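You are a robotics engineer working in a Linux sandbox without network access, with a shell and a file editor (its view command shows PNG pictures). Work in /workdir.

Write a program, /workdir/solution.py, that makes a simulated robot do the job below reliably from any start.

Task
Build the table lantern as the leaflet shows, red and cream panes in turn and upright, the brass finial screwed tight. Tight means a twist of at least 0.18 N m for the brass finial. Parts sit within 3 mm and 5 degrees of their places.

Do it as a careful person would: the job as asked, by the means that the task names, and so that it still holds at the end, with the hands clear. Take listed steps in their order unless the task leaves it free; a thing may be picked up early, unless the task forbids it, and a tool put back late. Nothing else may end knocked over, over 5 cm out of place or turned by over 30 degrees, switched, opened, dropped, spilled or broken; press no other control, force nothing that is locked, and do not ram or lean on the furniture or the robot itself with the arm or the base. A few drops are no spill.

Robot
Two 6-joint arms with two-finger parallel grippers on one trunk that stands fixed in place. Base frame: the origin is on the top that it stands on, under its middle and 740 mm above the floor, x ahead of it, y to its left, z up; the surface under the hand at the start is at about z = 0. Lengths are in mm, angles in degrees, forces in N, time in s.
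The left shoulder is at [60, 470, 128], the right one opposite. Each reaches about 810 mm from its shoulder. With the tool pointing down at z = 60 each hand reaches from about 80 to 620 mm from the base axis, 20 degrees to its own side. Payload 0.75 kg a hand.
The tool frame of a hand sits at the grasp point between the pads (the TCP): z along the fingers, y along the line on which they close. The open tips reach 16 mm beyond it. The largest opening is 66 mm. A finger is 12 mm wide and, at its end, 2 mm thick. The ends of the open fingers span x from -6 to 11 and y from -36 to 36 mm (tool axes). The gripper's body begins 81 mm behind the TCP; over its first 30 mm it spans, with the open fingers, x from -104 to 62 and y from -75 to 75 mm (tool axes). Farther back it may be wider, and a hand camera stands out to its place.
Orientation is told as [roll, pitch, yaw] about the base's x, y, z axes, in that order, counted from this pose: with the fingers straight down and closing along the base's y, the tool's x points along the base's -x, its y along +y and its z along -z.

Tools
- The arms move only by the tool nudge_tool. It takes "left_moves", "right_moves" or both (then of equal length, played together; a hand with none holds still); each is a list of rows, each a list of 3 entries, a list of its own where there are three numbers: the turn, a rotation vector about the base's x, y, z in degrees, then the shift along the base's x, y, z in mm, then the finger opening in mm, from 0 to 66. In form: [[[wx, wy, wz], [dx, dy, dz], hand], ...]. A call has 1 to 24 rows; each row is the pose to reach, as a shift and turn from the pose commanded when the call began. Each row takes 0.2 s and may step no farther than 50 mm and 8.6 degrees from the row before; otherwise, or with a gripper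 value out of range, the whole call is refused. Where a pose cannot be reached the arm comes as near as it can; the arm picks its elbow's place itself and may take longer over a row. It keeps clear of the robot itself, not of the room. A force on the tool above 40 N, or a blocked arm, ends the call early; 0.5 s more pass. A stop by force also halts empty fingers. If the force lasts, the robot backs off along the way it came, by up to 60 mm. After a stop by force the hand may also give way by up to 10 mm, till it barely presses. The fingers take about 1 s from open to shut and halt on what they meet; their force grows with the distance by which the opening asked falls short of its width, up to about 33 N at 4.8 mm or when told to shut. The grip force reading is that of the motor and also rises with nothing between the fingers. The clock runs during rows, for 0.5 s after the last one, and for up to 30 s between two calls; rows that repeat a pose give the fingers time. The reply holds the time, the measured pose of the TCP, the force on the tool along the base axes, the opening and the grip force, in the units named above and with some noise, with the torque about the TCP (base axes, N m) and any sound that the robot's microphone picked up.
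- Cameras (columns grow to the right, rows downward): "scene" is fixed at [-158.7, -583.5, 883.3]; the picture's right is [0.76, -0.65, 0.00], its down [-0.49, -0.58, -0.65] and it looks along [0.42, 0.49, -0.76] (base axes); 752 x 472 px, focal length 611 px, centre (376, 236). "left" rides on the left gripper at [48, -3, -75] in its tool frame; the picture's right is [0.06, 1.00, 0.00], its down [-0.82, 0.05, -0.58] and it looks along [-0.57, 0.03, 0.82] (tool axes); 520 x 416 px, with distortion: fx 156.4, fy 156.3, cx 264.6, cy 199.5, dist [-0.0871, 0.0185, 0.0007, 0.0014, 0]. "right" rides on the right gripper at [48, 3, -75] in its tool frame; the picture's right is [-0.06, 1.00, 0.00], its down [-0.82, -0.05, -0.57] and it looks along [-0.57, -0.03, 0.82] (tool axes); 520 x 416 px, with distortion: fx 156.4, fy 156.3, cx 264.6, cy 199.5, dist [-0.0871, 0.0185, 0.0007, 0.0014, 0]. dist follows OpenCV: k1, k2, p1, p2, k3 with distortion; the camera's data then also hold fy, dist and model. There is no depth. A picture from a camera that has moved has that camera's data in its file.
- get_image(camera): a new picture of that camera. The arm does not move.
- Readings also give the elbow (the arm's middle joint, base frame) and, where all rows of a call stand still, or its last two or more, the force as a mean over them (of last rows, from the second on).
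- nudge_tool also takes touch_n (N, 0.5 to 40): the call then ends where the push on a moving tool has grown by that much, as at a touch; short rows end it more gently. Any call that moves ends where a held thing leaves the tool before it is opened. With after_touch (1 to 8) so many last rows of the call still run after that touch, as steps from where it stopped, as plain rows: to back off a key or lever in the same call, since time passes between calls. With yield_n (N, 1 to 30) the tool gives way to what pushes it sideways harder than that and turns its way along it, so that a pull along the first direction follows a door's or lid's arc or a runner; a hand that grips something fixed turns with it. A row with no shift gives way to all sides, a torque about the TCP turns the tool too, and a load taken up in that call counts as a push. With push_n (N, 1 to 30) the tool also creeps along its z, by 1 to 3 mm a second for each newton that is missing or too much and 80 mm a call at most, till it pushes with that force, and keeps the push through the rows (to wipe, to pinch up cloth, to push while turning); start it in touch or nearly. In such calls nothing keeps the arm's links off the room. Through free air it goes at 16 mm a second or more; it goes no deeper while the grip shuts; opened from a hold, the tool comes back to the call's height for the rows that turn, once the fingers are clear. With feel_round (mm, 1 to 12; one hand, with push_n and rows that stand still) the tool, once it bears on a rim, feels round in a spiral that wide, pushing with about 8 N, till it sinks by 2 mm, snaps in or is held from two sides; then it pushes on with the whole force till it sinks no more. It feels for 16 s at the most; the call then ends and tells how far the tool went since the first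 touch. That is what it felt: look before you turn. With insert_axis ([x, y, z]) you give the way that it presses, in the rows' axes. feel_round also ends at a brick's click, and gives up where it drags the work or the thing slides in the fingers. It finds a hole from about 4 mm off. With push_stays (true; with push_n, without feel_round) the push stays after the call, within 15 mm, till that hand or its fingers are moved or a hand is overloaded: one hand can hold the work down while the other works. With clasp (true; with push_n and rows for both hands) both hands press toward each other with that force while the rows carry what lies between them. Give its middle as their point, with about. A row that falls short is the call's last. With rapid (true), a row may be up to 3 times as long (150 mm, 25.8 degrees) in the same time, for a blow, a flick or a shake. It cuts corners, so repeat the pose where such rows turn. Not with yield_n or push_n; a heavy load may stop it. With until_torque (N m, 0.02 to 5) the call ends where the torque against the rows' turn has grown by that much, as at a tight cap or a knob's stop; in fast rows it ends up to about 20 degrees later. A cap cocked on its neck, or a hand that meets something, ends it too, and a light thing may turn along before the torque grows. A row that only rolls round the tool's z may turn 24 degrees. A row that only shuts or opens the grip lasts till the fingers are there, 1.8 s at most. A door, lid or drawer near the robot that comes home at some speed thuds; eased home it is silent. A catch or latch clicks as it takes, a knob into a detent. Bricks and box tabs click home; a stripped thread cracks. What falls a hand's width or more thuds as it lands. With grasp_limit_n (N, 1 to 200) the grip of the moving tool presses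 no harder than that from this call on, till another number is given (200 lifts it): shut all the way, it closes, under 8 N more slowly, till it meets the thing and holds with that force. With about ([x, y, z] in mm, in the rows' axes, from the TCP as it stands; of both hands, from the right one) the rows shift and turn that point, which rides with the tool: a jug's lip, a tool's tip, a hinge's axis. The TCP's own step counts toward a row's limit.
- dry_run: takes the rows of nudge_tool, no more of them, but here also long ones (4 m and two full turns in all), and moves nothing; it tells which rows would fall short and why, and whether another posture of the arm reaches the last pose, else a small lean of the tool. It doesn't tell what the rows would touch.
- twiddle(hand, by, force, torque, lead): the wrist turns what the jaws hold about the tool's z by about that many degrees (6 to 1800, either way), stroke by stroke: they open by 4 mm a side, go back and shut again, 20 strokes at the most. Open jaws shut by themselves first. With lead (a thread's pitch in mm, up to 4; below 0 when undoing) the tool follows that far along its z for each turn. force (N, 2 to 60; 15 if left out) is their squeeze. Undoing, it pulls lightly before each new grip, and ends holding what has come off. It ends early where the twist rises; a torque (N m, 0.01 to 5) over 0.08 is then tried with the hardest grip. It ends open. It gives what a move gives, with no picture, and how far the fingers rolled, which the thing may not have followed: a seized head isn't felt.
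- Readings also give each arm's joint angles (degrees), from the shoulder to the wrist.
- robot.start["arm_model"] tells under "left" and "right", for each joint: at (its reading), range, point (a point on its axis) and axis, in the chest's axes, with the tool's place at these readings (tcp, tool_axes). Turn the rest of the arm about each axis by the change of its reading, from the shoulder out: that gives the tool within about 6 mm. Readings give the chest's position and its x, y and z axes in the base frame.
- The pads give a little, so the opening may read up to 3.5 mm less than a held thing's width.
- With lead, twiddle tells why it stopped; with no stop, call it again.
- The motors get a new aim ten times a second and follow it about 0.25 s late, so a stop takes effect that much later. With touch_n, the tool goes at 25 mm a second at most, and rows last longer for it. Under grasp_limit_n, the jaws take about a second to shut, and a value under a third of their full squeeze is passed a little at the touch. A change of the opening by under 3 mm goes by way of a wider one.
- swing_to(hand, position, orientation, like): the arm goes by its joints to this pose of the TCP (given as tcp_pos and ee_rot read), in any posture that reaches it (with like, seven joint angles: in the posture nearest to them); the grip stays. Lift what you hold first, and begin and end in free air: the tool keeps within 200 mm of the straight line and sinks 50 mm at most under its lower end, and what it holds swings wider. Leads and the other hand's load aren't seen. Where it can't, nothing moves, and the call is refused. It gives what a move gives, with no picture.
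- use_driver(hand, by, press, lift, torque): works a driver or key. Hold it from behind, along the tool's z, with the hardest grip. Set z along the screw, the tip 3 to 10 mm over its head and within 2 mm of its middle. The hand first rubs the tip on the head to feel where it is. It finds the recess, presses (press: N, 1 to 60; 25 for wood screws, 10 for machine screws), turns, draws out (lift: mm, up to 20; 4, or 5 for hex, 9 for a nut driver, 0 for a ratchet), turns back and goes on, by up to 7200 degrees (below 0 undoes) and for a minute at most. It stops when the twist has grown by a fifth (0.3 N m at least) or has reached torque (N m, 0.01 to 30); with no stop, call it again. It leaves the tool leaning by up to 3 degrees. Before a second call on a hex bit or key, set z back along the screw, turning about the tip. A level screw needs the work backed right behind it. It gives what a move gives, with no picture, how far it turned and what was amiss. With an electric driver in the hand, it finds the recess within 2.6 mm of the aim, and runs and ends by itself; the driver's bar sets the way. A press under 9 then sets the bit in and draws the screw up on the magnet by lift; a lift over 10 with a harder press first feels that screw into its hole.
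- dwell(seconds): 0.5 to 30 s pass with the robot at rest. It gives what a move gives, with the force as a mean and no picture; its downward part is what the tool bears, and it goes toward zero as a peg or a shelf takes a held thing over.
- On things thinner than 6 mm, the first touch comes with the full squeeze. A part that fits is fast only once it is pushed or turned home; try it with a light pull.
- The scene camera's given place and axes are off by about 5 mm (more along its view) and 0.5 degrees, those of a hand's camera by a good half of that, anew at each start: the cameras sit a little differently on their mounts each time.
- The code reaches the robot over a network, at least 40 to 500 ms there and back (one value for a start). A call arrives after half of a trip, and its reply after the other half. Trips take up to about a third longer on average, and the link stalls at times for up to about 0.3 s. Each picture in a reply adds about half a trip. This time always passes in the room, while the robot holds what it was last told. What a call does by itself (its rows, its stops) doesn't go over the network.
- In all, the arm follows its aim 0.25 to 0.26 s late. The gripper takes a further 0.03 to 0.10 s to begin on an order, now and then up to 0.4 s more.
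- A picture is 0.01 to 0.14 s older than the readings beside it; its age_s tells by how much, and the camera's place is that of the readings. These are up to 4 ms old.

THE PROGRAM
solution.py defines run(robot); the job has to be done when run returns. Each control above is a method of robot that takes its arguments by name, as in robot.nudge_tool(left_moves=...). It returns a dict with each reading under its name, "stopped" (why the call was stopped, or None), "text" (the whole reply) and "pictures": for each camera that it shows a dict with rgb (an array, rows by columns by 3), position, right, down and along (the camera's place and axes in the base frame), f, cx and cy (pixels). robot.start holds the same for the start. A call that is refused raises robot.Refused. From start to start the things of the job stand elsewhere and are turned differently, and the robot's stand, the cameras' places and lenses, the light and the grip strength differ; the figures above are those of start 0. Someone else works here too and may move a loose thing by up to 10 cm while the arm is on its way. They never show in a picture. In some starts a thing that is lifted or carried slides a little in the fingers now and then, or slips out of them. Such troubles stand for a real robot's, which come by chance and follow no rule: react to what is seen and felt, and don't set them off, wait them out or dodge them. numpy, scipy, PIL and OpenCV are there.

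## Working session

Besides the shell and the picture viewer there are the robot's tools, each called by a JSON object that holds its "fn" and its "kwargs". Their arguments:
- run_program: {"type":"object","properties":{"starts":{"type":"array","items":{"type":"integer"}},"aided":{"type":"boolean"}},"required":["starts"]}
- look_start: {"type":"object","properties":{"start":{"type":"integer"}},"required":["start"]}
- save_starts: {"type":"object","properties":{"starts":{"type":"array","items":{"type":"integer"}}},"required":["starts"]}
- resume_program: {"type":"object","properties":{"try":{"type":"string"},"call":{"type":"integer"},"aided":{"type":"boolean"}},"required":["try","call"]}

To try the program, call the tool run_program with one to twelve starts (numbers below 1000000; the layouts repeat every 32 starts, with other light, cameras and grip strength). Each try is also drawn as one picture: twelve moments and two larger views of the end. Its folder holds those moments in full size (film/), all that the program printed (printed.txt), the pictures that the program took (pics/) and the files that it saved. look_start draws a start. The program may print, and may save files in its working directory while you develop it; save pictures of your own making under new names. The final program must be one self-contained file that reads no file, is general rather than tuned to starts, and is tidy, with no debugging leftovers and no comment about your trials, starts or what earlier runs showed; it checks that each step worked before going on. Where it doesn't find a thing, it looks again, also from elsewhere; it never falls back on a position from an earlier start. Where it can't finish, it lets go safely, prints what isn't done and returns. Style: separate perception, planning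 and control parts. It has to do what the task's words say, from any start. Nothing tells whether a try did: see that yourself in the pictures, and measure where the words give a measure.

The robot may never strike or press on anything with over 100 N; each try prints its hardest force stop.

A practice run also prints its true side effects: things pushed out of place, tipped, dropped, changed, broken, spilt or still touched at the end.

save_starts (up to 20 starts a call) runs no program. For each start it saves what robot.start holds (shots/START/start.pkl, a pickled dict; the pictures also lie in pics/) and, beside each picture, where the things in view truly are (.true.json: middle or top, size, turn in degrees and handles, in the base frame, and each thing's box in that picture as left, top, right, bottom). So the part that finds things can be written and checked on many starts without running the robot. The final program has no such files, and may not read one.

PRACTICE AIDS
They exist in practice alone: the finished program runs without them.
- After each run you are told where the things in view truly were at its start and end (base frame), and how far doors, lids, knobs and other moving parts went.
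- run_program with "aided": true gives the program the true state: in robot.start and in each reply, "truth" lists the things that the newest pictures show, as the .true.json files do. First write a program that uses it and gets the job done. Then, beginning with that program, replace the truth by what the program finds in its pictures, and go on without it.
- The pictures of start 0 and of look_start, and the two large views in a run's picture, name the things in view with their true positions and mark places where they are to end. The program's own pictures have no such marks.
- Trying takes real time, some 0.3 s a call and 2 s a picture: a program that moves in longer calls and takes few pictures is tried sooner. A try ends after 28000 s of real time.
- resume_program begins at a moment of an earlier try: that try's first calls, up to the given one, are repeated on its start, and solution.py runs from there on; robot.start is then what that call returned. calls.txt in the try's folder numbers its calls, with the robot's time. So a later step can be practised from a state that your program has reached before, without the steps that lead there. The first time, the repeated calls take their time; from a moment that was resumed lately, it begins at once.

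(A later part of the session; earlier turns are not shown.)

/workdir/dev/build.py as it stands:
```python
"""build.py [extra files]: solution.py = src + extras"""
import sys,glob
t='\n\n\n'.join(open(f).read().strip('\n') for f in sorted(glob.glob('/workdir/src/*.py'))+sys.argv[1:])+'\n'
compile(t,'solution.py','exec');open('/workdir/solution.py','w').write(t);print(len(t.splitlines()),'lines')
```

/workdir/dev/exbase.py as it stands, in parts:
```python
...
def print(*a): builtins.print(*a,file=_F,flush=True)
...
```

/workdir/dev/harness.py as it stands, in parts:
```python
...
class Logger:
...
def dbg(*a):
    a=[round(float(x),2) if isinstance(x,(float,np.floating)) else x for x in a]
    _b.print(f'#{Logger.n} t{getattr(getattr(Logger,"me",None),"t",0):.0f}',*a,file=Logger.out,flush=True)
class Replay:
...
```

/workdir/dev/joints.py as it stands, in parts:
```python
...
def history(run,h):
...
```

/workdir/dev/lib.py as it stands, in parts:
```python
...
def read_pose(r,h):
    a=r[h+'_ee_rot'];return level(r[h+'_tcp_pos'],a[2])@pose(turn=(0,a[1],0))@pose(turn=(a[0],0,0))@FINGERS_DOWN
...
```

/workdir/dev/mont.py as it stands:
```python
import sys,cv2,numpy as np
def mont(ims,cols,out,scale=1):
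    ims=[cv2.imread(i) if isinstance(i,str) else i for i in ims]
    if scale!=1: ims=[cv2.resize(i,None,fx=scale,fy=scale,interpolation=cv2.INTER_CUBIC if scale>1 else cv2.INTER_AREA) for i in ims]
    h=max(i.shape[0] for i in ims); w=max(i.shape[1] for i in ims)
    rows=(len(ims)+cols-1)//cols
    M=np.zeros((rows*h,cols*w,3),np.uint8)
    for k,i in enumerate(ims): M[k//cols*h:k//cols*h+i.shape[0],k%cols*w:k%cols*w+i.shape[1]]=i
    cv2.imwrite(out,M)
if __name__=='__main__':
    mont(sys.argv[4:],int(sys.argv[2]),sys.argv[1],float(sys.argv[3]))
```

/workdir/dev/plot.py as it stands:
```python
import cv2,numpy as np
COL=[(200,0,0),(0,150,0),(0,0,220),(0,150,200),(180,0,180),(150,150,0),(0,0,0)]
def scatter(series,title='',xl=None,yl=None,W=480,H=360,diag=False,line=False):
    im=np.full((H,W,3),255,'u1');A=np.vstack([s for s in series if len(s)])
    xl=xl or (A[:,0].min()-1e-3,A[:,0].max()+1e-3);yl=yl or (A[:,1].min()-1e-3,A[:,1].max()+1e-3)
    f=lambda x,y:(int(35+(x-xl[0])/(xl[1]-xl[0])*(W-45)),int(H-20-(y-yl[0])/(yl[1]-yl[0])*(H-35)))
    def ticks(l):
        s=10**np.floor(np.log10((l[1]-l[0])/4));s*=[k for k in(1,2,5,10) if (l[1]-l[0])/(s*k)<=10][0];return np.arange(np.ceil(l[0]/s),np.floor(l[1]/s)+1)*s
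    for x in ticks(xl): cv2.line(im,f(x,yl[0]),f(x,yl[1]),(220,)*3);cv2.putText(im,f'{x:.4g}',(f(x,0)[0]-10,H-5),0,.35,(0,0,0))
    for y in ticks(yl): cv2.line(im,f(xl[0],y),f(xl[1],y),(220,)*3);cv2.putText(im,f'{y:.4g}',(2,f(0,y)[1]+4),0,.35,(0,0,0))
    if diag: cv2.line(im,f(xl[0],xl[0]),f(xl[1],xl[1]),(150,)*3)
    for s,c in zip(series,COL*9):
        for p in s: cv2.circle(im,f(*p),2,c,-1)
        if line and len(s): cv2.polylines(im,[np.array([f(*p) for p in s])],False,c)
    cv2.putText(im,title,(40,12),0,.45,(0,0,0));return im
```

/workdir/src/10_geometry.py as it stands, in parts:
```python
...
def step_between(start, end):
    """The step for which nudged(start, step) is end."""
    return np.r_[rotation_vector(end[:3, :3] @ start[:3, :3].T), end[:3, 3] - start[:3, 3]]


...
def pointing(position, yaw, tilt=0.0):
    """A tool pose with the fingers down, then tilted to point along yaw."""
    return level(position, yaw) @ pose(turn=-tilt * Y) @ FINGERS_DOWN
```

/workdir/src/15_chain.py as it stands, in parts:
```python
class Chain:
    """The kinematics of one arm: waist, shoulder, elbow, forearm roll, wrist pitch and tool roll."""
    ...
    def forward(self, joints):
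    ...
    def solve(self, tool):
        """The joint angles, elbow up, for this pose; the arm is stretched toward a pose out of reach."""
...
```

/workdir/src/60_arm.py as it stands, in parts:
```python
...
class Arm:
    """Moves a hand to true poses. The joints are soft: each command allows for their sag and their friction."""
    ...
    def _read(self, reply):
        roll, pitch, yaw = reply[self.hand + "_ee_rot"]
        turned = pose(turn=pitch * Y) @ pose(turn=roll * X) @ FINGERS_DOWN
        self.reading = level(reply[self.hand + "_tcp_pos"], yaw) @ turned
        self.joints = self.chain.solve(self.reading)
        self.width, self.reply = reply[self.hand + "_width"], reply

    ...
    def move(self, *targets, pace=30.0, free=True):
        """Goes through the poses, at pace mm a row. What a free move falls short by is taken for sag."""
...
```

View /workdir/v/a.png

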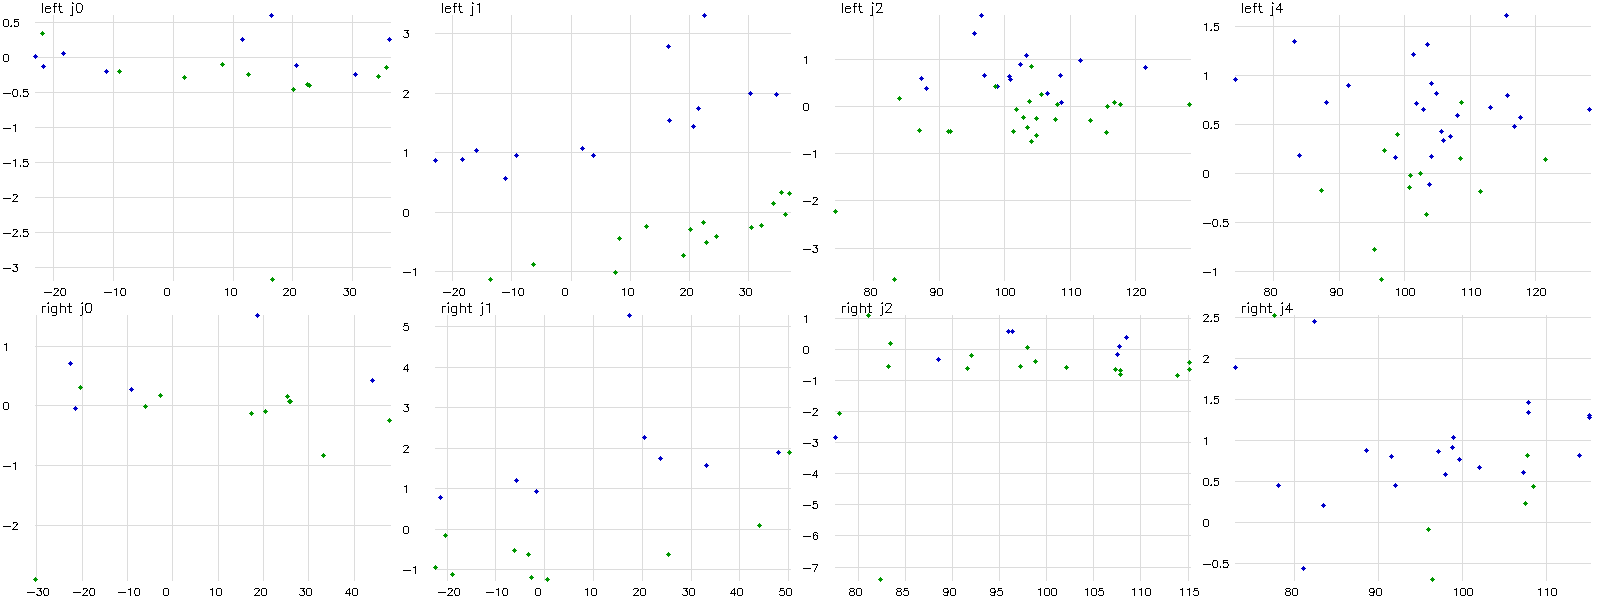

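```bash
cd /workdir && cat > dev/j3.py <<'E'
from joints import *
H=history('012_start16','left')
for e in H:
    if 99<e['i']<182:
        U=e['U'];d=U[max(-2,-len(U))]
        print(e['i'],f"{len(U):2d} {e['t1']-e['t0']:.1f}s",' | '.join(f"{d[j]-e['q1'][j]:5.2f} {U[-1][j]-e['q1'][j]:5.2f} {e['q1'][j]-e['q0'][j]:6.2f}" for j in range(5)))
E
python dev/j3.py
```

```text
100 19 4.9s  0.27 -0.00  26.48 | -0.16 -1.28   3.86 | -0.59  0.11 -19.08 | -0.40 -0.34  -0.25 |  0.17 -0.25  15.09
102 14 3.9s -0.05  0.22  -0.45 |  0.47 -0.65   0.34 | -0.43 -1.13  11.06 | -0.21 -0.48   0.33 | -0.16  0.26 -10.80
104 11 3.2s  0.16  0.06   0.21 |  0.02 -0.72  -0.00 | -0.73 -0.40  -0.69 | -0.38 -0.41  -0.02 | -0.29 -0.18   0.19
105  6 2.0s  0.00  0.08  -0.03 |  0.48 -0.64   0.30 |  0.32 -0.38  -0.23 | -0.49 -0.25  -0.30 | -0.53 -0.11  -0.06
106 11 2.9s  0.18  0.11   0.03 |  0.02 -0.72   0.09 | -0.15 -0.48   0.05 | -0.26 -0.29   0.01 |  0.04 -0.05   0.15
107 11 2.9s  0.15  0.11   0.02 | -0.01 -0.74   0.08 |  0.06 -0.27  -0.05 | -0.23 -0.26  -0.00 | -0.21 -0.14  -0.02
108 11 2.8s  0.11  0.11  -0.00 | -0.06 -0.69  -0.01 | -0.00 -0.33   0.11 | -0.17 -0.21   0.00 | -0.13 -0.09  -0.10
109  6 1.9s  0.04  0.01   0.11 | -0.00 -0.66  -0.02 | -0.19 -0.60   0.35 | -0.01 -0.08  -0.09 | -0.00 -0.03  -0.04
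111 11 3.3s -0.12 -0.04  -0.05 | -1.06 -0.63   0.05 | -0.89 -0.63  -0.11 | -0.12 -0.14   0.09 |  0.24  0.29  -0.24
112  6 1.9s  0.00  0.15  -0.23 | -1.40 -0.64  -0.02 | -0.36 -0.29  -0.26 | -0.27 -0.19   0.00 | -0.02 -0.21   0.38
113 11 2.8s  0.23  0.12   0.02 | -0.37 -0.60  -0.03 | -0.37 -0.55   0.21 | -0.30 -0.37   0.30 |  0.11  0.17  -0.29
114  6 1.9s  0.20  0.13   0.01 | -0.96 -0.68   0.08 | -0.52 -0.50  -0.04 | -0.46 -0.35   0.01 |  0.15 -0.01   0.16
115  6 2.1s  0.06  0.01   0.14 | -1.15 -0.62  -0.08 | -1.04 -0.68   0.10 | -0.24 -0.12  -0.30 |  0.10  0.04  -0.01
116  6 1.8s -0.02  0.01   0.01 | -0.79 -0.62  -0.00 | -0.83 -0.50  -0.17 | -0.22 -0.23  -0.01 | -0.08  0.01  -0.03
117  7 2.1s -0.03  0.10  -0.17 |  0.10 -1.02   0.60 |  0.38 -0.32   0.71 | -0.18 -0.42   0.33 | -0.72 -0.30  -0.72
118  5 1.7s  0.17  0.01   0.09 | -1.08 -0.23  -0.51 |  0.00 -0.70   1.24 | -0.47 -0.20  -0.22 | -0.45 -0.03  -1.42
119  4 1.5s  0.03  0.03  -0.02 |  2.79  2.79  -0.13 |  0.53  0.53   0.29 | -0.26 -0.26  -0.01 |  0.37  0.37  -0.36
121  1 1.2s  0.03  0.03   0.01 | -0.34 -0.34  -0.22 | -0.71 -0.71   0.34 | -0.24 -0.24  -0.01 |  0.28  0.28  -0.32
122  1 1.1s  0.03  0.03   0.00 | -0.28 -0.28  -0.06 | -0.87 -0.87   0.16 | -0.24 -0.24   0.00 |  0.38  0.38  -0.10
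123  9 2.5s  0.03  0.03  -0.02 | -1.89 -0.77  -0.89 | -1.56 -0.85  -4.58 | -0.22 -0.23  -0.01 |  0.77  0.35   5.77
125 21 6.1s  0.19  0.46 -32.05 | -0.56  0.56 -44.80 | -0.26 -0.96  55.09 | -0.26 -0.43   0.27 | -0.43 -0.01 -10.53
127 12 3.4s  0.39  0.66  -0.62 |  0.87 -0.25   4.63 | -0.00 -0.70   5.43 | -0.37 -0.47   0.13 | -0.80 -0.38  -8.80
129  4 1.8s  0.58  0.31   0.46 | -0.90  0.22  -0.86 |  0.10 -0.61   0.12 | -0.36 -0.40  -0.03 | -0.62 -0.20  -0.51
130 11 2.9s  0.32  0.44  -0.09 |  0.88  0.14   0.04 | -0.26 -0.59   0.06 | -0.64 -0.56   0.03 | -0.36 -0.39   0.22
131 11 2.8s  0.21  0.32   0.04 |  0.85  0.11   0.08 | -0.24 -0.44  -0.05 | -0.46 -0.43  -0.13 | -0.63 -0.52   0.04
132  6 1.9s  0.13  0.28   0.02 |  0.76 -0.00   0.14 | -0.06 -0.39  -0.02 | -0.48 -0.43  -0.02 | -0.68 -0.49  -0.02
133  1 1.2s  0.26  0.26   0.02 | -0.06 -0.06   0.06 | -0.26 -0.26  -0.13 | -0.41 -0.41  -0.03 | -0.65 -0.65   0.17
134 11 2.9s  0.43  0.43  -0.16 | -0.96  0.16  -2.38 | -0.66  0.04  -4.25 | -0.40 -0.39  -0.05 | -0.15 -0.57   6.12
136 16 4.2s  0.39  0.12  27.44 |  0.17 -0.95  31.70 | -0.44  0.26 -41.32 | -0.33 -0.59   0.46 | -0.40 -0.82  10.46
138 10 3.0s  0.04  0.18  -0.09 |  0.41 -0.71  -0.59 |  0.07 -0.63   3.47 | -0.41 -0.18  -0.58 | -0.72 -0.30  -3.27
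140 11 3.2s  0.18  0.07   0.23 | -1.38 -0.65  -0.01 | -0.34 -0.01  -0.64 | -0.33 -0.41   0.10 | -0.72 -0.61   0.12
141 11 2.9s  0.17  0.20  -0.15 |  0.15 -0.58  -0.02 | -0.27 -0.60   0.61 | -0.45 -0.46   0.06 | -0.39 -0.35  -0.31
142 11 2.8s  0.32  0.24  -0.02 | -0.70 -0.52  -0.08 | -0.56 -0.24  -0.18 | -0.44 -0.49   0.11 | -0.34 -0.30  -0.27
143 11 2.9s  0.42  0.33  -0.02 | -0.03 -0.55   0.06 | -0.09 -0.20   0.02 | -0.57 -0.56   0.06 | -0.31 -0.43   0.20
144  6 1.9s  0.25  0.11   0.25 | -0.34 -0.54   0.01 | -0.22 -0.15  -0.07 | -0.52 -0.51  -0.06 | -0.48 -0.54   0.14
145 11 2.9s  0.07  0.19  -0.04 | -0.06 -0.59   0.09 | -0.03  0.00  -0.16 | -0.47 -0.40  -0.23 | -0.65 -0.62   0.05
147  6 2.2s  0.12  0.25  -0.02 | -0.22 -0.53  -0.01 |  0.22 -0.05   0.01 | -0.56 -0.54   0.03 | -0.60 -0.67   0.13
148  6 1.9s  0.09  0.12   0.11 |  0.14 -0.49  -0.02 | -0.01 -0.20   0.19 | -0.53 -0.48  -0.06 | -0.47 -0.31  -0.44
149 11 2.9s -0.06  0.06   0.01 | -0.88 -0.51   0.00 | -0.09 -0.13  -0.00 | -0.53 -0.50  -0.03 | -0.50 -0.62   0.22
150  6 1.8s -0.06  0.09  -0.07 | -0.49 -0.56   0.05 | -0.35 -0.14  -0.04 | -0.55 -0.43  -0.14 | -0.56 -0.61   0.02
151  6 1.9s  0.14  0.09   0.01 | -0.64 -0.53  -0.04 | -0.53 -0.26   0.06 | -0.29 -0.41   0.06 | -0.36 -0.45  -0.11
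152  6 1.8s -0.05  0.20  -0.24 |  0.62 -0.50   0.40 |  0.22 -0.48   0.64 | -0.25 -0.52   0.35 | -0.72 -0.30  -0.82
153  8 2.3s  0.36  0.17   0.03 |  0.89 -0.23   0.34 |  0.73  0.03   1.08 | -0.75 -0.55   0.03 | -0.92 -0.50  -2.00
154  4 1.5s  0.16  0.16  -0.06 |  1.85  1.85   0.68 |  0.80  0.80   0.28 | -0.53 -0.53   0.07 | -0.53 -0.53   0.04
156  1 1.2s  0.15  0.15  -0.01 | -0.53 -0.53   0.01 | -0.25 -0.25  -0.00 | -0.51 -0.51   0.00 | -0.45 -0.45  -0.01
157  1 1.0s  0.16  0.16  -0.02 | -0.51 -0.51  -0.01 | -0.27 -0.27   0.02 | -0.51 -0.51  -0.00 | -0.45 -0.45  -0.01
158  9 2.5s  0.22  0.22  -0.13 | -1.75 -0.63  -1.68 | -0.66  0.04  -6.43 | -0.53 -0.52   0.09 | -0.24 -0.66   8.08
160 15 4.8s -0.06  0.21 -19.76 | -0.88  0.24 -39.92 |  0.60 -0.10  47.88 | -0.69 -0.42  -0.29 | -0.62 -0.96  -8.87
162 12 3.5s  0.35  0.24   0.16 |  1.14  0.02   4.75 |  0.55 -0.15   5.97 | -0.53 -0.52  -0.01 | -1.62 -1.20  -9.62
164 11 3.2s  0.52  0.63  -0.41 | -0.60  0.13  -0.04 | -0.12  0.03  -0.30 | -0.65 -0.58  -0.05 | -1.22 -1.16  -0.01
165 11 2.8s  0.63  0.51  -0.12 |  0.35  0.14   0.01 |  0.37  0.04   0.08 | -0.54 -0.61   0.16 | -1.24 -1.17  -0.07
166 11 2.9s  0.60  0.49   0.00 | -0.02  0.12   0.01 |  0.41  0.16   0.01 | -0.42 -0.50   0.00 | -1.32 -1.25  -0.02
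167 11 2.8s  0.61  0.49   0.07 | -0.07  0.14  -0.03 |  0.32  0.09   0.16 | -0.58 -0.66   0.26 | -1.06 -1.01  -0.32
168  6 1.9s  0.69  0.55  -0.01 | -0.28  0.14  -0.01 |  0.24  0.11   0.01 | -0.50 -0.57  -0.00 | -0.86 -1.04   0.00
169  6 2.0s  0.72  0.57   0.02 | -0.20  0.15  -0.02 |  0.15  0.06   0.06 | -0.42 -0.52   0.00 | -0.73 -0.91  -0.04
170  1 1.0s  0.51  0.51   0.06 |  0.13  0.13   0.02 |  0.08  0.08  -0.02 | -0.43 -0.43  -0.09 | -0.97 -0.97   0.06
171 11 2.9s  0.42  0.42   0.15 | -1.04  0.08  -2.30 | -0.08  0.62  -4.54 | -0.51 -0.48  -0.06 | -0.73 -1.15   6.55
173 18 4.6s  0.45  0.18  28.97 |  0.29 -0.83  36.15 | -0.64  0.06 -44.12 | -0.48 -0.21  -0.63 |  0.14 -0.28   8.07
175 10 2.9s -0.03  0.24  -0.19 |  0.73 -0.39  -1.18 |  0.23 -0.47   3.34 | -0.16 -0.43   0.39 | -0.66 -0.24  -2.49
177 11 3.4s  0.08  0.18   0.03 |  0.21 -0.52   0.01 | -0.55 -0.32   0.04 | -0.42 -0.40  -0.02 | -0.39 -0.27  -0.25
178 11 2.9s  0.12  0.24  -0.13 |  0.27 -0.47  -0.00 | -0.37 -0.45   0.18 | -0.47 -0.43  -0.02 | -0.19 -0.07  -0.38
179  6 1.8s  0.28  0.23   0.02 |  0.01 -0.46   0.01 | -0.38 -0.45   0.06 | -0.35 -0.40   0.00 | -0.08 -0.09  -0.07
181  7 2.4s  0.43  0.33  -0.01 |  1.36  0.24  -0.08 |  0.18 -0.52   0.32 | -0.52 -0.45  -0.02 | -0.58 -0.16  -0.45
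```

```bash
cd /workdir && for r in 005_start0 006_start0 007_start1 008_start1; do echo "== $r $(wc -l < runs/$r/calls.txt)"; awk '/^def main/,0' runs/$r/solution.py | head -32 | cut -c1-200; done; cat dev/exbase.py | cut -c1-200
```

```text
== 005_start0 89
== 006_start0 134
== 007_start1 126
== 008_start1 34
import numpy as np, pickle, time, os
from scipy.spatial.transform import Rotation as Rot
R0=np.diag([-1.,1,-1])
def Rof(e): return Rot.from_euler('xyz',e,degrees=True).as_matrix()@R0
LOG=[]
_F=open('out.txt','w')
import builtins
def print(*a): builtins.print(*a,file=_F,flush=True)
class B:
    def __init__(s,robot):
        s.r=robot; s.last=robot.start; s.w={'left':66,'right':66}
        s.cp={h:np.array(robot.start[h+'_tcp_pos'])+[0,0,3.] for h in s.w}; s.cR={h:R0.copy() for h in s.w}
        LOG.append(('start',{},robot.start,s.snap()))
    def snap(s): return {h:(s.cp[h].copy(),s.cR[h].copy()) for h in s.w}
    def call(s,name,**k):
        t=time.time(); r=getattr(s.r,name)(**k); LOG.append((name,k,r,s.snap()))
        if 'left_tcp_pos' in r: s.last=r
        print('##',len(LOG)-1,name,round(time.time()-t,2),list(r.get('pictures',{})),r.get('time_s'),r['stopped'],time.strftime('%X'))
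        return r
    def go(s,tg,extra=None,**k):
        D={};n=1
        for h,(p,e,w) in tg.items():
            if w is not None: s.w[h]=w
            d=np.array(p,float)-s.cp[h]
            rv=Rot.from_matrix(Rof(e)@s.cR[h].T).as_rotvec(degrees=True)
            n=int(max(np.ceil(np.linalg.norm(d)/35),np.ceil(np.linalg.norm(rv)/8.4),n))
            D[h]=(rv,d); s.cp[h]=np.array(p,float); s.cR[h]=Rof(e)
        a={}
        for h,(rv,d) in D.items():
            a[h+'_moves']=[[(rv*i/n).tolist(),(d*i/n).tolist(),s.w[h]] for i in range(1,n+1)]
            if extra is not None: a[h+'_moves']+=[[(rv+x[:3]).tolist(),(d+x[3:]).tolist(),s.w[h]] for x in np.array(extra,float)]
        r=s.call('nudge_tool',**a,**k)
        for h in tg: print(h,np.round(tg[h][0],1),np.round(tg[h][1],1),'err',(r[h+'_tcp_pos']-s.cp[h]).round(1),r[h+'_ee_rot'],r[h+'_ft_force'],r[h+'_width'],r[h+'_grasp_force'])
        return r
    def save(s): pickle.dump(LOG,open('log.pkl','wb'))
```

```bash
cd /workdir && for r in 006_start0 007_start1 008_start1; do echo "== $r $(wc -l < runs/$r/calls.txt)"; tail -n 32 runs/$r/solution.py | cut -c1-200; done
```

```text
== 006_start0 134
    X,Y=np.meshgrid(np.arange(100,560,2.),np.arange(-200,350,2.))
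    P=np.dstack([X,Y,X*0+24])-p['position']
    z=P@p['along'];u=P@p['right']/z*p['f']+p['cx'];v=P@p['down']/z*p['f']+p['cy']
    im=cv2.remap(p['rgb'],u.astype('f4'),v.astype('f4'),1).astype(float)
    m=((im[...,0]>1.35*im[...,2])&(im[...,0]>1.35*im[...,1])).astype('f4')
    k=cv2.getStructuringElement(cv2.MORPH_ELLIPSE,(85,85)).astype('f4')
    s=cv2.filter2D(m,-1,k);i=np.unravel_index(s.argmax(),s.shape)
    return np.array([X[i],Y[i],0])
def run(robot):
    b=B(robot); rng=np.random.default_rng(1)
    T={t['name']:np.array(t['centre'])*[1,1,0] for t in robot.start['truth']}
    park={'left':([330,450,250],[0,0,0],66),'right':([330,-450,250],[0,0,0],66)}
    def look(h,p,e,w=66): b.go({h:(p,e,w)}); b.call('get_image',camera=h)
    try:
        b.go(park)
        c=findbase(b.call('get_image',camera='scene')['pictures']['scene']); print('base',c)
        for h,sg,other in [('left',1,'crown frame'),('right',-1,'green roof')]:
            y0=-50*sg
            for d,e in [([0,0,300],[0,0,y0]),([0,0,170],[0,0,y0]),([0,0,125],[0,0,y0]),([0,0,125],[0,0,y0+70]),([0,0,125],[0,0,y0+140]),([0,0,125],[0,0,y0]),([0,0,125],[0,0,y0-70]),([0,0,125],[0,0,y0-
                  ([60,0,135],[0,0,y0]),([0,60,135],[0,0,y0]),([-40,0,135],[0,0,y0]),([0,-60,135],[0,0,y0]),([0,0,125],[0,0,y0]),([0,0,125],[8,0,y0]),([0,0,125],[0,0,y0]),([0,0,125],[-8,0,y0]),([0,0,1
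                look(h,c+d,e)
            o=T[other]
            look(h,o+[0,0,200],[0,0,0]); look(h,o+[0,0,130],[0,0,0]); look(h,o+[0,0,130],[0,0,-90*sg]); look(h,o+[0,0,250],[0,0,-90*sg])
            look(h,[220,250*sg,300],[0,0,y0]);look(h,[100,230*sg,300],[0,0,-75*sg])
            b.go(park)
        b.go({'left':([330,110,280],[0,0,0],66),'right':([330,-110,280],[0,-40,90],66)}); b.call('get_image',camera='right')
        b.go({'left':([330,130,280],[0,0,90],66)}); b.call('get_image',camera='right')
        b.go({'left':([330,130,280],[0,0,90],15)}); b.call('get_image',camera='right')
        b.go({'left':([330,110,280],[0,0,0],15)}); b.call('get_image',camera='right'); b.call('get_image',camera='scene')
        b.go({'left':park['left']})
        look('right',[520,-100,230],[0,-50,0]);look('right',[520,80,230],[0,-50,0])
    finally: b.save()
== 007_start1 126
            if abs(e).max()<1e-4:break
        return q
def run(robot):
    b=B(robot); rng=np.random.default_rng(int(abs(robot.start['left_tcp_pos'][0]*10)))
    K={h:Kin(robot.start,h) for h in b.w}
    d=np.array([.27,1.12,.7,.27,.42,.35])
    def q(h): r=b.last; return K[h].ik(np.array(r[h+'_tcp_pos']),Rof(r[h+'_ee_rot']),np.array(r[h+'_joint angles'])[IDX])
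    def send(Q):
        a={}
        for h in Q:
            rows=[]
            for x in Q[h]:
                p,R,_=K[h].fk(x); rows.append([Rot.from_matrix(R@b.cR[h].T).as_rotvec(degrees=True).tolist(),(p-b.cp[h]).tolist(),66])
            a[h+'_moves']=rows; b.cp[h]=p; b.cR[h]=R
        b.call('nudge_tool',**a); LOG[-1]=LOG[-1]+(Q,{h:q(h) for h in Q})
    try:
        b.go({'left':([400,200,190],[0,0,0],66),'right':([380,-200,190],[0,0,0],66)})
        U={h:K[h].ik(b.cp[h],b.cR[h],q(h)) for h in K}; E={h:[] for h in K}
        sg=np.array([1,-1,1,1,1,1])
        for s in (1,-1,1,-1):
            send({h:[U[h]+sg*s*a for a in (-.5,.5,1.3,2,2.5)] for h in K})
            for h in K: E[h].append(q(h)-U[h]-sg*s*2.5)
        C={h:np.mean(E[h],0) for h in K}; print(E,C)
        for i in range(110):
            n=int(rng.choice([1,2,4])); Q={}
            for h in K:
                m=np.array([1,1,1,0,0,0]) if (h=='left')==(i<55) else np.array([0,0,0,1,1,1])
                q0=q(h)-C[h]; s=np.sign(rng.normal(size=6)-(q0-U[h])*.4)*m; D=rng.uniform(-.15,.6,6)*s
                Q[h]=[q0+D+d*s]*n+[q0+D*(D*s>0)]
            send(Q)
            if i%10==5: b.call('dwell',seconds=2); LOG[-1]=LOG[-1]+(None,{h:q(h) for h in Q})
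    finally: b.save()
== 008_start1 34

def down(p,yaw,tilt=0): return level(p,yaw)@pose(turn=-tilt*Y)@FINGERS_DOWN
def see(arm,shape,W,key=None,spread=(1,1,2,3,3,2),span=10,yaws=(0,)):
    v=arm.look();f=seek(v,shape,[inverse(v.pose)@W@level(yaw=y) for y in yaws],spread,span);T=f.bodies[0][1]
    if key is not None and f.quality>.55:
        f=Fit(v,lambda x:[(shape,T@pose(x[3:],x[:3]))],[10]*3+[20]*3);T=f.bodies[0][1];arm.calibration.learn(key,arm.joints,T,f.covariance)
    N=arm.tool@arm.calibration.mount@T;dbg('see',f.quality,N[:3,3],step_between(W,N));return N
def go(arm,T,**k):
    arm.move(T,**k);dbg('go',T[:3,3],step_between(T,arm.tool),arm.sag,arm.reply[arm.hand+'_ft_force'])
def fine(arm,T,point=(0,0,0),tol=.4):
    n=Logger.n;arm.settle(T,point,tol);dbg('settle',Logger.n-n,step_between(T@level(point),arm.tool@level(point)))
def calibrate(a,W,key=0):
    h=heading(W[:3,3]-a.chain.shoulder);c=W[:3,3]*(1,1,0)
    for i,(dy,z,t) in enumerate([(0,150,10),(-70,140,0),(70,140,0),(0,110,15)]):
        go(a,down(c+polar(15,h+dy,z)-polar(15,h),h+dy,t));W=see(a,BASE,W,key,(5,5,5,15,15,15),30)
    dbg(a.calibration.errors);return level(W[:3,3]*(1,1,0),yaw_of(W))
def run(robot):
    robot=Logger(robot);L=Arm(robot,'left')
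    c=[t for t in robot.start['truth'] if t['name']=='green roof'][0]['centre']
    lay=[l for l in _pk.load(open('/workdir/dev/lay.pkl','rb')).values() if any(t['centre']==c for t in l['things'])][0]
    W=calibrate(L,level((*lay['base'],0),30));h=heading(W[:3,3]-L.chain.shoulder)
    G=lambda z:down(W[:3,3]*(1,1,0)+z*Z,h)@level((-5,0,0))
    go(L,G(70));W=see(L,BASE,W);go(L,G(55),pace=10);fine(L,G(55));go(L,G(41.5),pace=5);fine(L,G(41.5));L.look()
    L.grip(0);dbg(L.width,L.reply['left_grasp_force']);L.look()
    try:
        go(L,G(55),pace=4,free=False);dbg(L.width);see(L,BASE,W)
        go(L,G(75),pace=4,free=False);dbg(L.width);N=see(L,BASE,raised(W,L.tool[2,3]-41.5))
        if L.width>30 and L.tool[2,3]>55:
            W=level((0,80,0))@W
            go(L,G(75));go(L,G(41),pace=4,free=False)
    except Trouble as e: dbg(e)
    L.grip(66);go(L,G(150));see(L,BASE,W)
```

```bash
cd /workdir && cat > dev/j4.py <<'E'
from lib import *
L=pickle.load(open('runs/007_start1/log.pkl','rb'))
prev=None
for i,l in enumerate(L):
    if len(l)>4:
        q=l[5]['left']
        if prev is not None and (20<i<36 or 80<i<104):
            Q=l[4]
            print(i,len(Q['left']) if Q else 'dw',(Q['left'][0]-prev) if Q else '',q-prev)
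        prev=q
print(L[80][2]['text'])
print(L[80][2]['left_tcp_pos'],L[80][2]['left_ee_rot'])
E
python dev/j4.py
```

```text
21 2 [-0.52 -2.33 -1.66 -0.04  0.13  0.01] [-0.43 -0.17 -0.2   0.13  0.04 -0.15]
22 2 [ 0.59 -2.33 -1.07 -0.04  0.13  0.01] [ 0.21 -0.29  0.13 -0.09 -0.14 -0.08]
23 dw  [-0.02 -0.03  0.11  0.06 -0.01 -0.12]
24 2 [-0.15 -2.07 -1.31 -0.04  0.13  0.01] [ 0.02 -0.02 -0.08 -0.06  0.02  0.02]
25 3 [ 0.87 -2.19  0.77 -0.04  0.13  0.01] [ 0.61 -0.57  0.87 -0.02  0.2  -0.09]
26 2 [-0.68 -1.86  0.57 -0.04  0.13  0.01] [-0.52  0.03  0.34  0.06  0.07 -0.02]
27 5 [ 0.88 -1.75  0.42 -0.04  0.13  0.01] [ 0.59 -0.1   0.42  0.06  0.12 -0.22]
28 3 [ 0.42  0.8   0.62 -0.04  0.13  0.01] [ 0.11  0.26  0.69  0.17  0.02 -0.21]
29 3 [-0.42  0.65 -1.37 -0.04  0.13  0.01] [-0.42  0.01 -0.23  0.13  0.24 -0.33]
30 2 [ 0.49 -2.09 -1.21 -0.04  0.13  0.01] [ 0.24 -0.   -0.06  0.08  0.    0.03]
31 2 [ 0.72 -2.05 -1.65 -0.04  0.13  0.01] [ 0.4  -0.01 -0.38  0.22  0.   -0.12]
32 3 [-0.67 -2.13 -1.1  -0.04  0.13  0.01] [-0.57 -0.39 -0.01  0.14  0.07  0.03]
33 3 [ 0.68 -2.05  0.77 -0.04  0.13  0.01] [ 0.31 -0.05  0.52  0.16  0.14 -0.01]
34 dw  [ 0.01 -0.06  0.04 -0.06 -0.07  0.01]
35 5 [-0.78  0.78 -1.52 -0.04  0.13  0.01] [-0.66  0.39 -0.64  0.22  0.23 -0.18]
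81 5 [ 0.06 -0.67 -0.49 -0.49  0.56  0.51] [ 0.02 -0.03  0.01 -0.18  0.27  0.32]
82 5 [ 0.06 -0.67 -0.49 -0.37 -0.78  0.61] [ 0.06 -0.01 -0.   -0.05 -0.44  0.37]
83 2 [ 0.06 -0.67 -0.49 -0.88 -0.63  0.72] [-0.01 -0.01 -0.01 -0.5  -0.36  0.42]
84 3 [ 0.06 -0.67 -0.49  0.51 -0.45  0.38] [ 0.   -0.02 -0.01  0.41 -0.26 -0.11]
85 2 [ 0.06 -0.67 -0.49 -0.87 -0.65  0.62] [ 0.03  0.05 -0.06 -0.59 -0.31  0.16]
86 3 [ 0.06 -0.67 -0.49  0.44  0.77  0.57] [-0.   -0.04 -0.15  0.32  0.46  0.18]
87 2 [ 0.06 -0.67 -0.49 -0.74  0.56  0.47] [-0.01 -0.   -0.05 -0.27  0.36 -0.01]
88 3 [ 0.06 -0.67 -0.49 -0.6  -0.62  0.38] [-0.   -0.01 -0.03 -0.31 -0.23  0.02]
89 dw  [ 0.03  0.01 -0.13  0.06  0.2   0.02]
90 5 [ 0.06 -0.67 -0.49 -0.28 -0.37 -0.56] [-0.01 -0.01 -0.02  0.07 -0.38 -0.21]
91 5 [ 0.06 -0.67 -0.49  0.21 -0.41  0.26] [ 0.07 -0.03  0.04  0.03 -0.15  0.07]
92 2 [ 0.06 -0.67 -0.49 -0.42 -0.35  0.76] [-0.02 -0.06  0.03 -0.09 -0.27  0.28]
93 2 [ 0.06 -0.67 -0.49  0.1   1.11  0.43] [ 0.01  0.06 -0.08  0.05  0.6   0.  ]
94 2 [ 0.06 -0.67 -0.49  0.68 -0.27  0.38] [ 0.05 -0.01  0.02  0.5   0.01  0.03]
95 3 [ 0.06 -0.67 -0.49  0.44  0.52  0.33] [ 0.01 -0.   -0.06  0.37  0.42 -0.01]
96 2 [ 0.06 -0.67 -0.49 -0.48  0.43  0.67] [-0.01 -0.03  0.01 -0.24  0.19  0.29]
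97 5 [ 0.06 -0.67 -0.49 -0.3  -0.75  0.28] [ 0.03  0.05 -0.18 -0.01 -0.23  0.03]
98 3 [ 0.06 -0.67 -0.49  0.82 -0.22  0.3 ] [-0.01 -0.05 -0.    0.74 -0.12 -0.03]
99 3 [ 0.06 -0.67 -0.49 -0.17  0.94  0.59] [ 0.01 -0.05  0.01  0.16  0.42  0.21]
100 dw  [-0.01 -0.01 -0.02 -0.    0.03 -0.01]
101 2 [ 0.06 -0.67 -0.49 -0.27 -0.21 -0.53] [ 0.07  0.04 -0.07  0.09  0.34 -0.23]
102 2 [ 0.06 -0.67 -0.49 -0.38 -0.4   0.65] [ 0.01  0.02 -0.04  0.09 -0.04  0.31]
103 3 [ 0.06 -0.67 -0.49 -0.59  0.6   0.64] [ 0.03 -0.04  0.01 -0.29  0.11  0.34]
time_s: 110.0
left_tcp_pos: [395.1, 199.9, 182.1]
left_ee_rot: [0.5, 2.1, -4.5]
left_ft_force: [1.1, -0.9, -0.4]
left_ft_torque: [-0.05, -0.2, 0.04]
left_width: 65.9
left_grasp_force: 0.0
left_joint angles: [38.5, 15.6, 0.0, 78.1, 0.7, 88.4, 34.0]
left_elbow: [168.1, 384.0, 401.1]
right_tcp_pos: [377.8, -199.6, 190.0]
right_ee_rot: [-1.6, 1.5, 0.4]
right_ft_force: [-1.4, -1.4, -2.1]
right_ft_torque: [0.13, -0.15, 0.01]
right_width: 65.9
right_grasp_force: 0.0
right_joint angles: [40.5, 13.0, 0.0, 80.3, -0.2, 89.0, 40.0]
right_elbow: [154.9, -388.1, 406.9]
left joints allow a turn about the tool's z of: [200.0, -140.0]
right joints allow a turn about the tool's z of: [130.0, -210.0]
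chest position: [-0.0, -0.1, 128.0]
chest axes: [[1.0, 0.0, 0.0], [0.0, 1.0, 0.0], [0.0, 0.0, 1.0]]
[395.1, 199.9, 182.1] [0.5, 2.1, -4.5]
```

```bash
cd /workdir && cat > dev/ex12.py <<'E'
def main(robot):
    A={h:Arm(robot,h) for h in('left','right')}
    for h,a in A.items(): a.aim=pointing(a.aim[:3,3],0)
    A['left'].move(pointing((250,130,200),-60));A['right'].move(pointing((350,-250,200),30))
    U={h:a.chain.solve(a.aim) for h,a in A.items()};REC=[]
    def send(ds,tag):
        k={}
        for h,a in A.items():
            P=[a.chain.forward(U[h]+d) for d in ds];k[h+'_moves']=[[s[:3].tolist(),s[3:].tolist(),66] for s in(step_between(a.aim,p) for p in P)];a.aim=P[-1]
        rec(robot.nudge_tool(**k),ds,tag)
    def rec(r,ds,tag):
        for h,a in A.items(): a._read(r)
        REC.append((tag,np.array(ds),r['time_s'],{h:a.joints-U[h] for h,a in A.items()},{h:np.r_[r[h+'_ft_torque'],r[h+'_ft_force']] for h in A}));_pk.dump((U,REC),open('rec.pkl','wb'))
    z=np.zeros(6);F=Arm.FRICTION
    for i in range(8): rec(robot.dwell(seconds=1),[z],'dwell')
    for i in range(8): send([z],'zero')
    for s in np.r_[np.arange(0,2.6,.2),np.arange(2.6,-2.6,-.2),np.arange(-2.6,0.1,.2)]: send([s*F],'ramp')
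    for i in range(5): rec(robot.dwell(seconds=1),[z],'dwell')
    for k in range(8):
        sg=(-1)**k;send([sg*(-1)**i*F*a for i,a in enumerate(np.linspace(2.4,.8,9))]+[z],'dither')
    for i in range(4): rec(robot.dwell(seconds=1),[z],'dwell')
def run(robot):
    robot=Logger(robot)
    try: main(robot)
    except Exception: dbg(_tb.format_exc());print('experiment ended early')
E
python dev/build.py dev/harness.py dev/ex12.py
```

```text
1395 lines
```

{"fn": "run_program", "kwargs": {"starts": [16], "aided": true}}

```text
start 16: the program ran to its end; ended at 83 s after 77 calls; force stops 0; side effects: none; picture: runs/013_start16/film.png
truly, at the start (base frame, mm): battery candle middle [108.0, 142.0, 28.0], turned -16.0 degrees; amber shade middle [396.0, 109.0, 33.0], turned -98.0 degrees; lantern post middle [233.0, 370.0, 63.0], turned 88.0 degrees; red pane middle [112.0, -183.0, 58.0], turned -91.0 degrees; lantern post middle [231.0, 326.0, 63.0], turned 88.0 degrees; cream pane middle [111.0, -253.0, 58.0], turned -91.0 degrees; lantern post middle [229.0, 281.0, 63.0], turned 88.0 degrees; red pane middle [164.0, -184.0, 58.0], turned -91.0 degrees; lantern post middle [283.0, 368.0, 63.0], turned 88.0 degrees; cream pane middle [163.0, -254.0, 58.0], turned -91.0 degrees; lantern post middle [281.0, 323.0, 63.0], turned 88.0 degrees; red pane middle [216.0, -185.0, 58.0], turned -91.0 degrees; lantern post middle [279.0, 278.0, 63.0], turned 88.0 degrees; cream pane middle [215.0, -255.0, 58.0], turned -91.0 degrees; crown frame middle [421.0, 336.0, 29.0], turned 75.0 degrees; green roof middle [389.0, -176.0, 21.0], turned -125.0 degrees
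truly, at the end (base frame, mm): battery candle middle [108.0, 142.0, 28.0], turned -16.0 degrees; amber shade middle [396.0, 109.0, 33.0], turned -98.0 degrees; lantern post middle [233.0, 370.0, 63.0], turned 88.0 degrees; red pane middle [112.0, -183.0, 58.0], turned -91.0 degrees; lantern post middle [231.0, 326.0, 63.0], turned 88.0 degrees; cream pane middle [111.0, -253.0, 58.0], turned -91.0 degrees; lantern post middle [229.0, 281.0, 63.0], turned 88.0 degrees; red pane middle [164.0, -184.0, 58.0], turned -91.0 degrees; lantern post middle [283.0, 368.0, 63.0], turned 88.0 degrees; lantern post middle [281.0, 323.0, 63.0], turned 88.0 degrees; red pane middle [216.0, -185.0, 58.0], turned -91.0 degrees; lantern post middle [279.0, 278.0, 63.0], turned 88.0 degrees; cream pane middle [215.0, -255.0, 58.0], turned -91.0 degrees; crown frame middle [421.0, 336.0, 29.0], turned 75.0 degrees; green roof middle [389.0, -176.0, 21.0], turned -125.0 degrees; brass finial middle [247.0, 201.0, 19.0], turned 27.0 degrees
experiment ended early
```

```bash
cd /workdir; tail -3 runs/013_start16/out.txt | cut -c1-300; cat > dev/j5.py <<'E'
from lib import *
from plot import *
U,REC=pickle.load(open(f'runs/{sys.argv[1]}/rec.pkl','rb'))
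ims=[]
for h in U:
    for j in range(5):
        ims.append(scatter([np.array([(r[2],r[1][-1][j]) for r in REC]),np.array([(r[2],r[3][h][j]) for r in REC])],f'{h} {j}',W=380,H=380,line=True))
mont(ims,5,'v/a.png')
E
python dev/j5.py 013_start16
```

```text
Refused: row 2 steps farther than a row can; nothing moved
```

View /workdir/v/a.png

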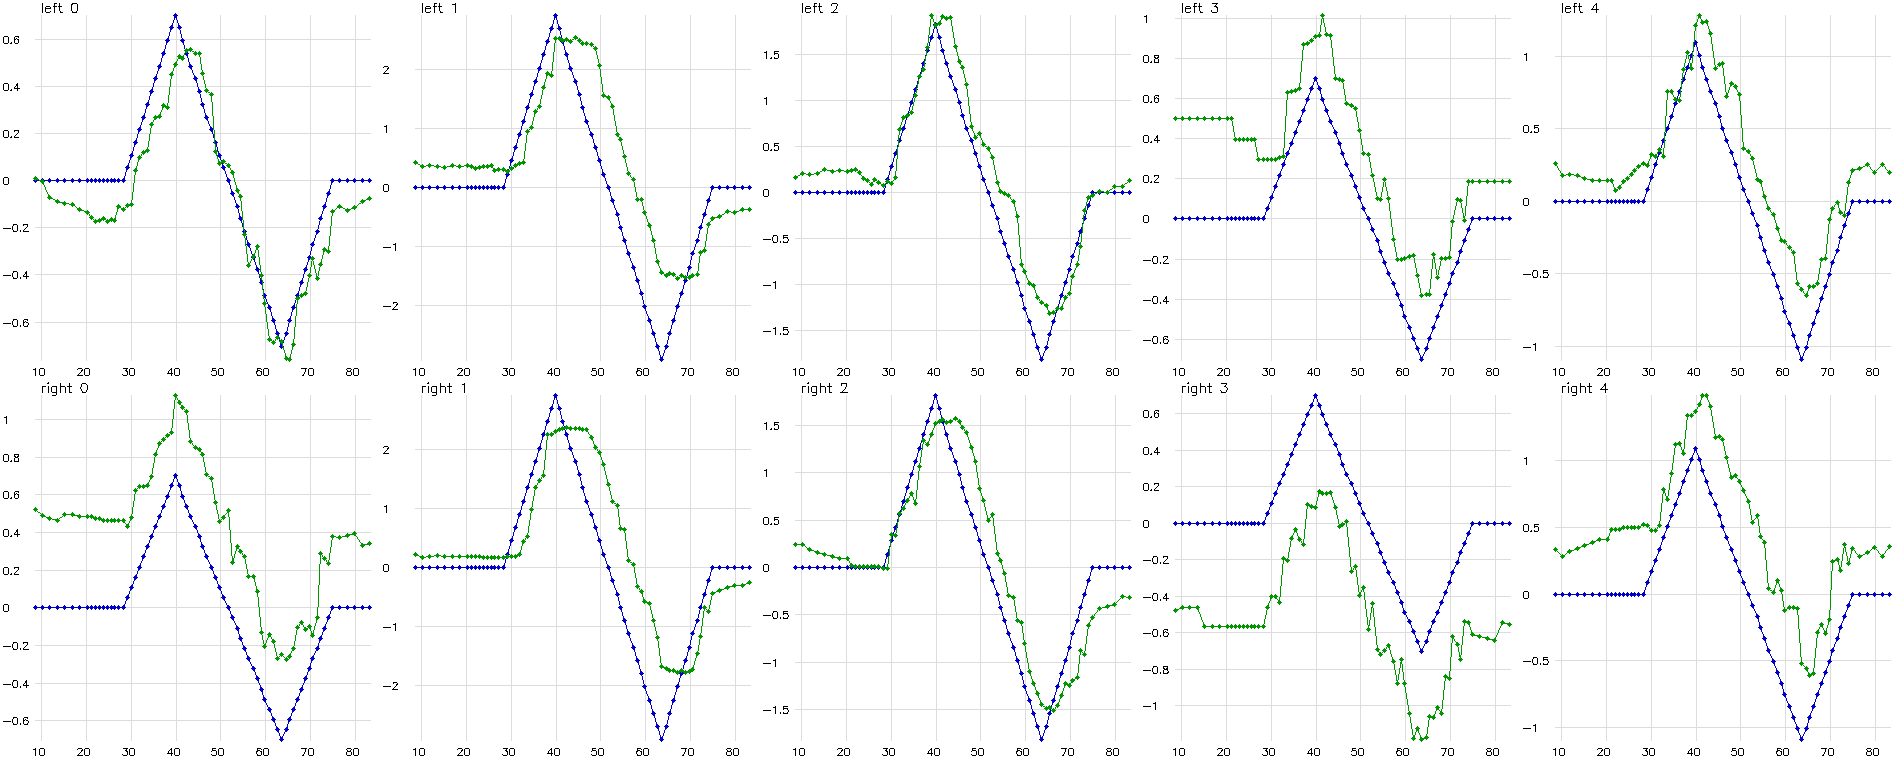

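```bash
cd /workdir && cat > dev/j6.py <<'E'
from lib import *
from plot import *
R=Replay('013_start16');U,REC=pickle.load(open(f'runs/013_start16/rec.pkl','rb'))
ims=[]
for h in U:
    c=Chain(R.L[0][2],h);Ls=R.L[-len(REC):][12:]
    Q=np.array([c.solve(read_pose(l[2],h)) for l in Ls])-U[h];J=np.array([l[2][h+'_joint angles'] for l in Ls])[:,c.JOINTS]-U[h];t=[l[2]['time_s'] for l in Ls]
    print((Q-J).mean(0),(Q-J).std(0)*10)
    for j in range(5): ims.append(scatter([np.c_[t,Q[:,j]],np.c_[t,J[:,j]]],f'{h} {j}',W=380,H=380,line=True))
mont(ims,5,'v/a.png')
E
python dev/j6.py
```

```text
[ 0.01 -0.    0.06  0.   -0.1   0.05] [0.36 0.38 0.53 0.33 0.46 0.46]
[-73.58  -0.     0.05  -0.99  -0.09 -13.36] [ 7.82  0.36  0.36  7.78  0.47 10.8 ]
```

View /workdir/v/a.png

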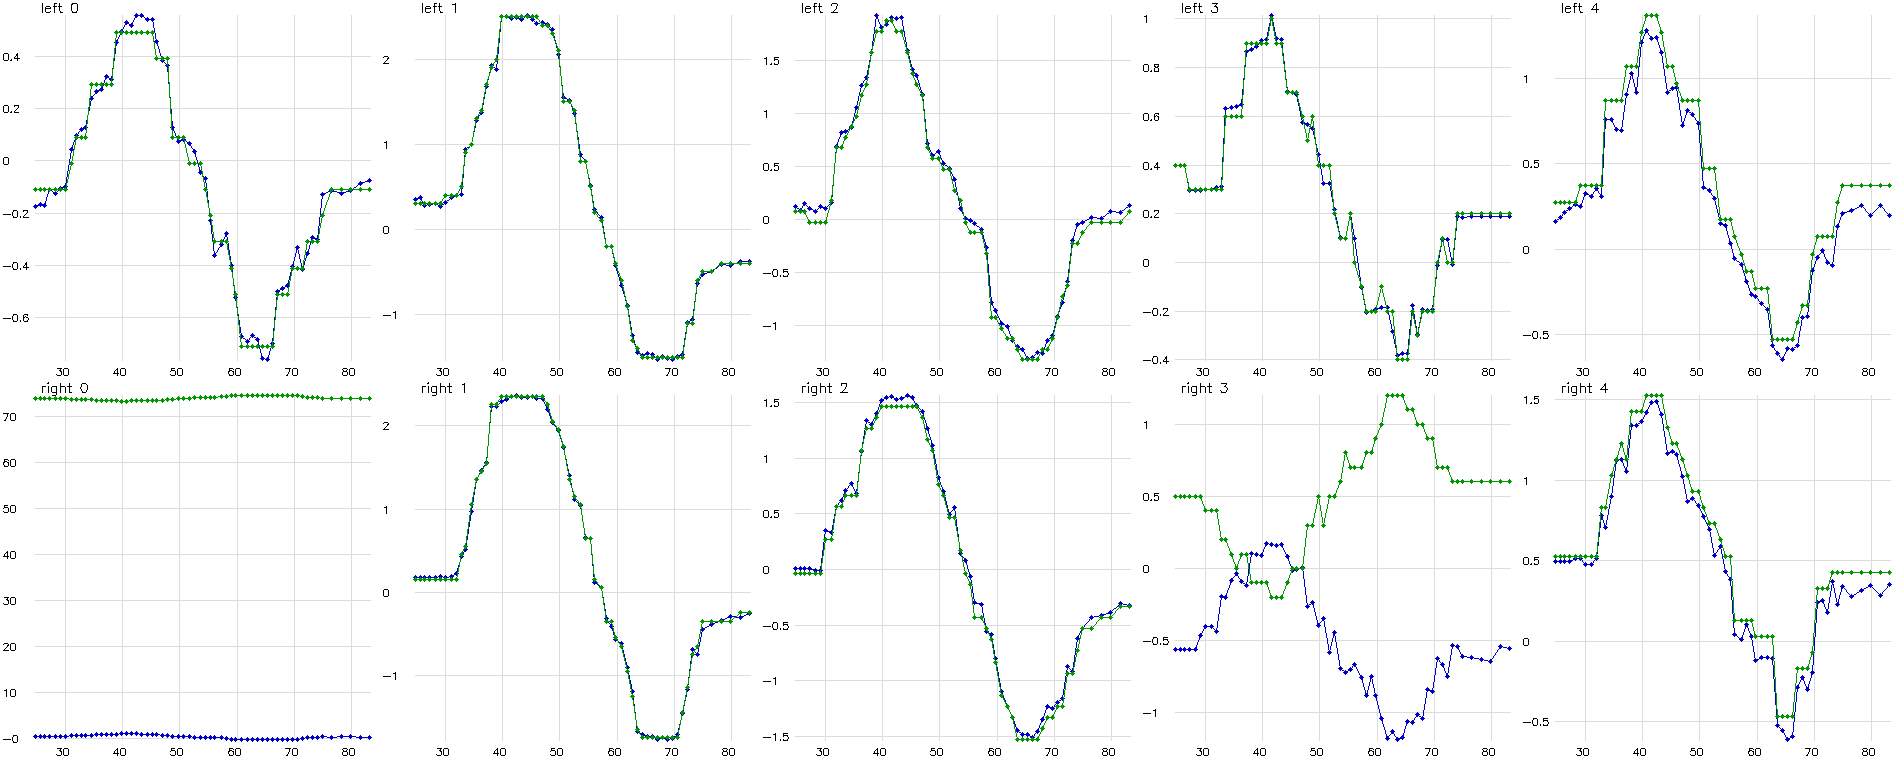

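```bash
cd /workdir && cat > dev/j7.py <<'E'
from lib import *
for h in('left','right'):
    A=[]
    for s in range(40):
        st=pickle.load(open(f'shots/{s}/start.pkl','rb'));A.append(np.r_[st[h+'_tcp_pos'],st[h+'_ee_rot'],st[h+'_joint angles']])
    A=np.array(A);print(A[[0,1,2,3,16]]);print(A.mean(0));print(A.std(0))
E
python dev/j7.py
```

```text
[[325.5 139.8 216.3   0.6   0.4  -0.1  51.2  13.2   0.   75.   -0.1  92.5  51.1]
 [302.1 185.3 247.3   0.4   0.4  -0.1  49.6   3.3   0.   82.4   0.   95.   49.5]
 [351.9 321.5 298.6   0.3   0.5   0.   27.   -4.2   0.   81.4  -0.1 103.4  27. ]
 [377.1 181.4 215.8   0.5   0.5   0.   42.3  14.3   0.   73.5   0.   93.   42.2]
 [372.1 192.  216.4   0.5   0.4   0.   41.7  11.9   0.   76.8   0.   92.   41.6]]
[339.12 216.49 248.41   0.43   0.42  -0.04  41.3    6.27   0.    77.64  -0.01  96.74  41.22]
[36.61 84.14 32.87  0.13  0.1   0.05 12.59  8.53  0.    9.42  0.06  5.64 12.6 ]
[[ 395.5 -469.8  212.    -0.2    0.6    0.3    0.1   -4.     0.    97.8   -0.2   86.9   -0.2]
 [ 336.7 -109.4  215.6   -0.6    0.5    0.    52.5   20.     0.    65.1    0.    95.7   52.4]
 [ 352.3  -37.8  214.6   -0.6    0.3    0.    56.    40.6    0.    30.5    0.   109.6   55.9]
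 [ 316.6 -158.8  216.8   -0.4    0.4    0.2   50.4    8.9    0.    80.9    0.1   90.8   50.2]
 [ 333.5 -118.8  216.2   -0.5    0.4    0.1   52.1   17.7    0.    68.4    0.    94.6   52. ]]
[ 349.66 -215.11  230.64   -0.43    0.46    0.09   37.23   13.97    0.     69.36   -0.01   97.37   37.1 ]
[ 34.04 171.82  23.76   0.24   0.09   0.09  24.6   14.73   0.    20.66   0.09   7.22  24.59]
```

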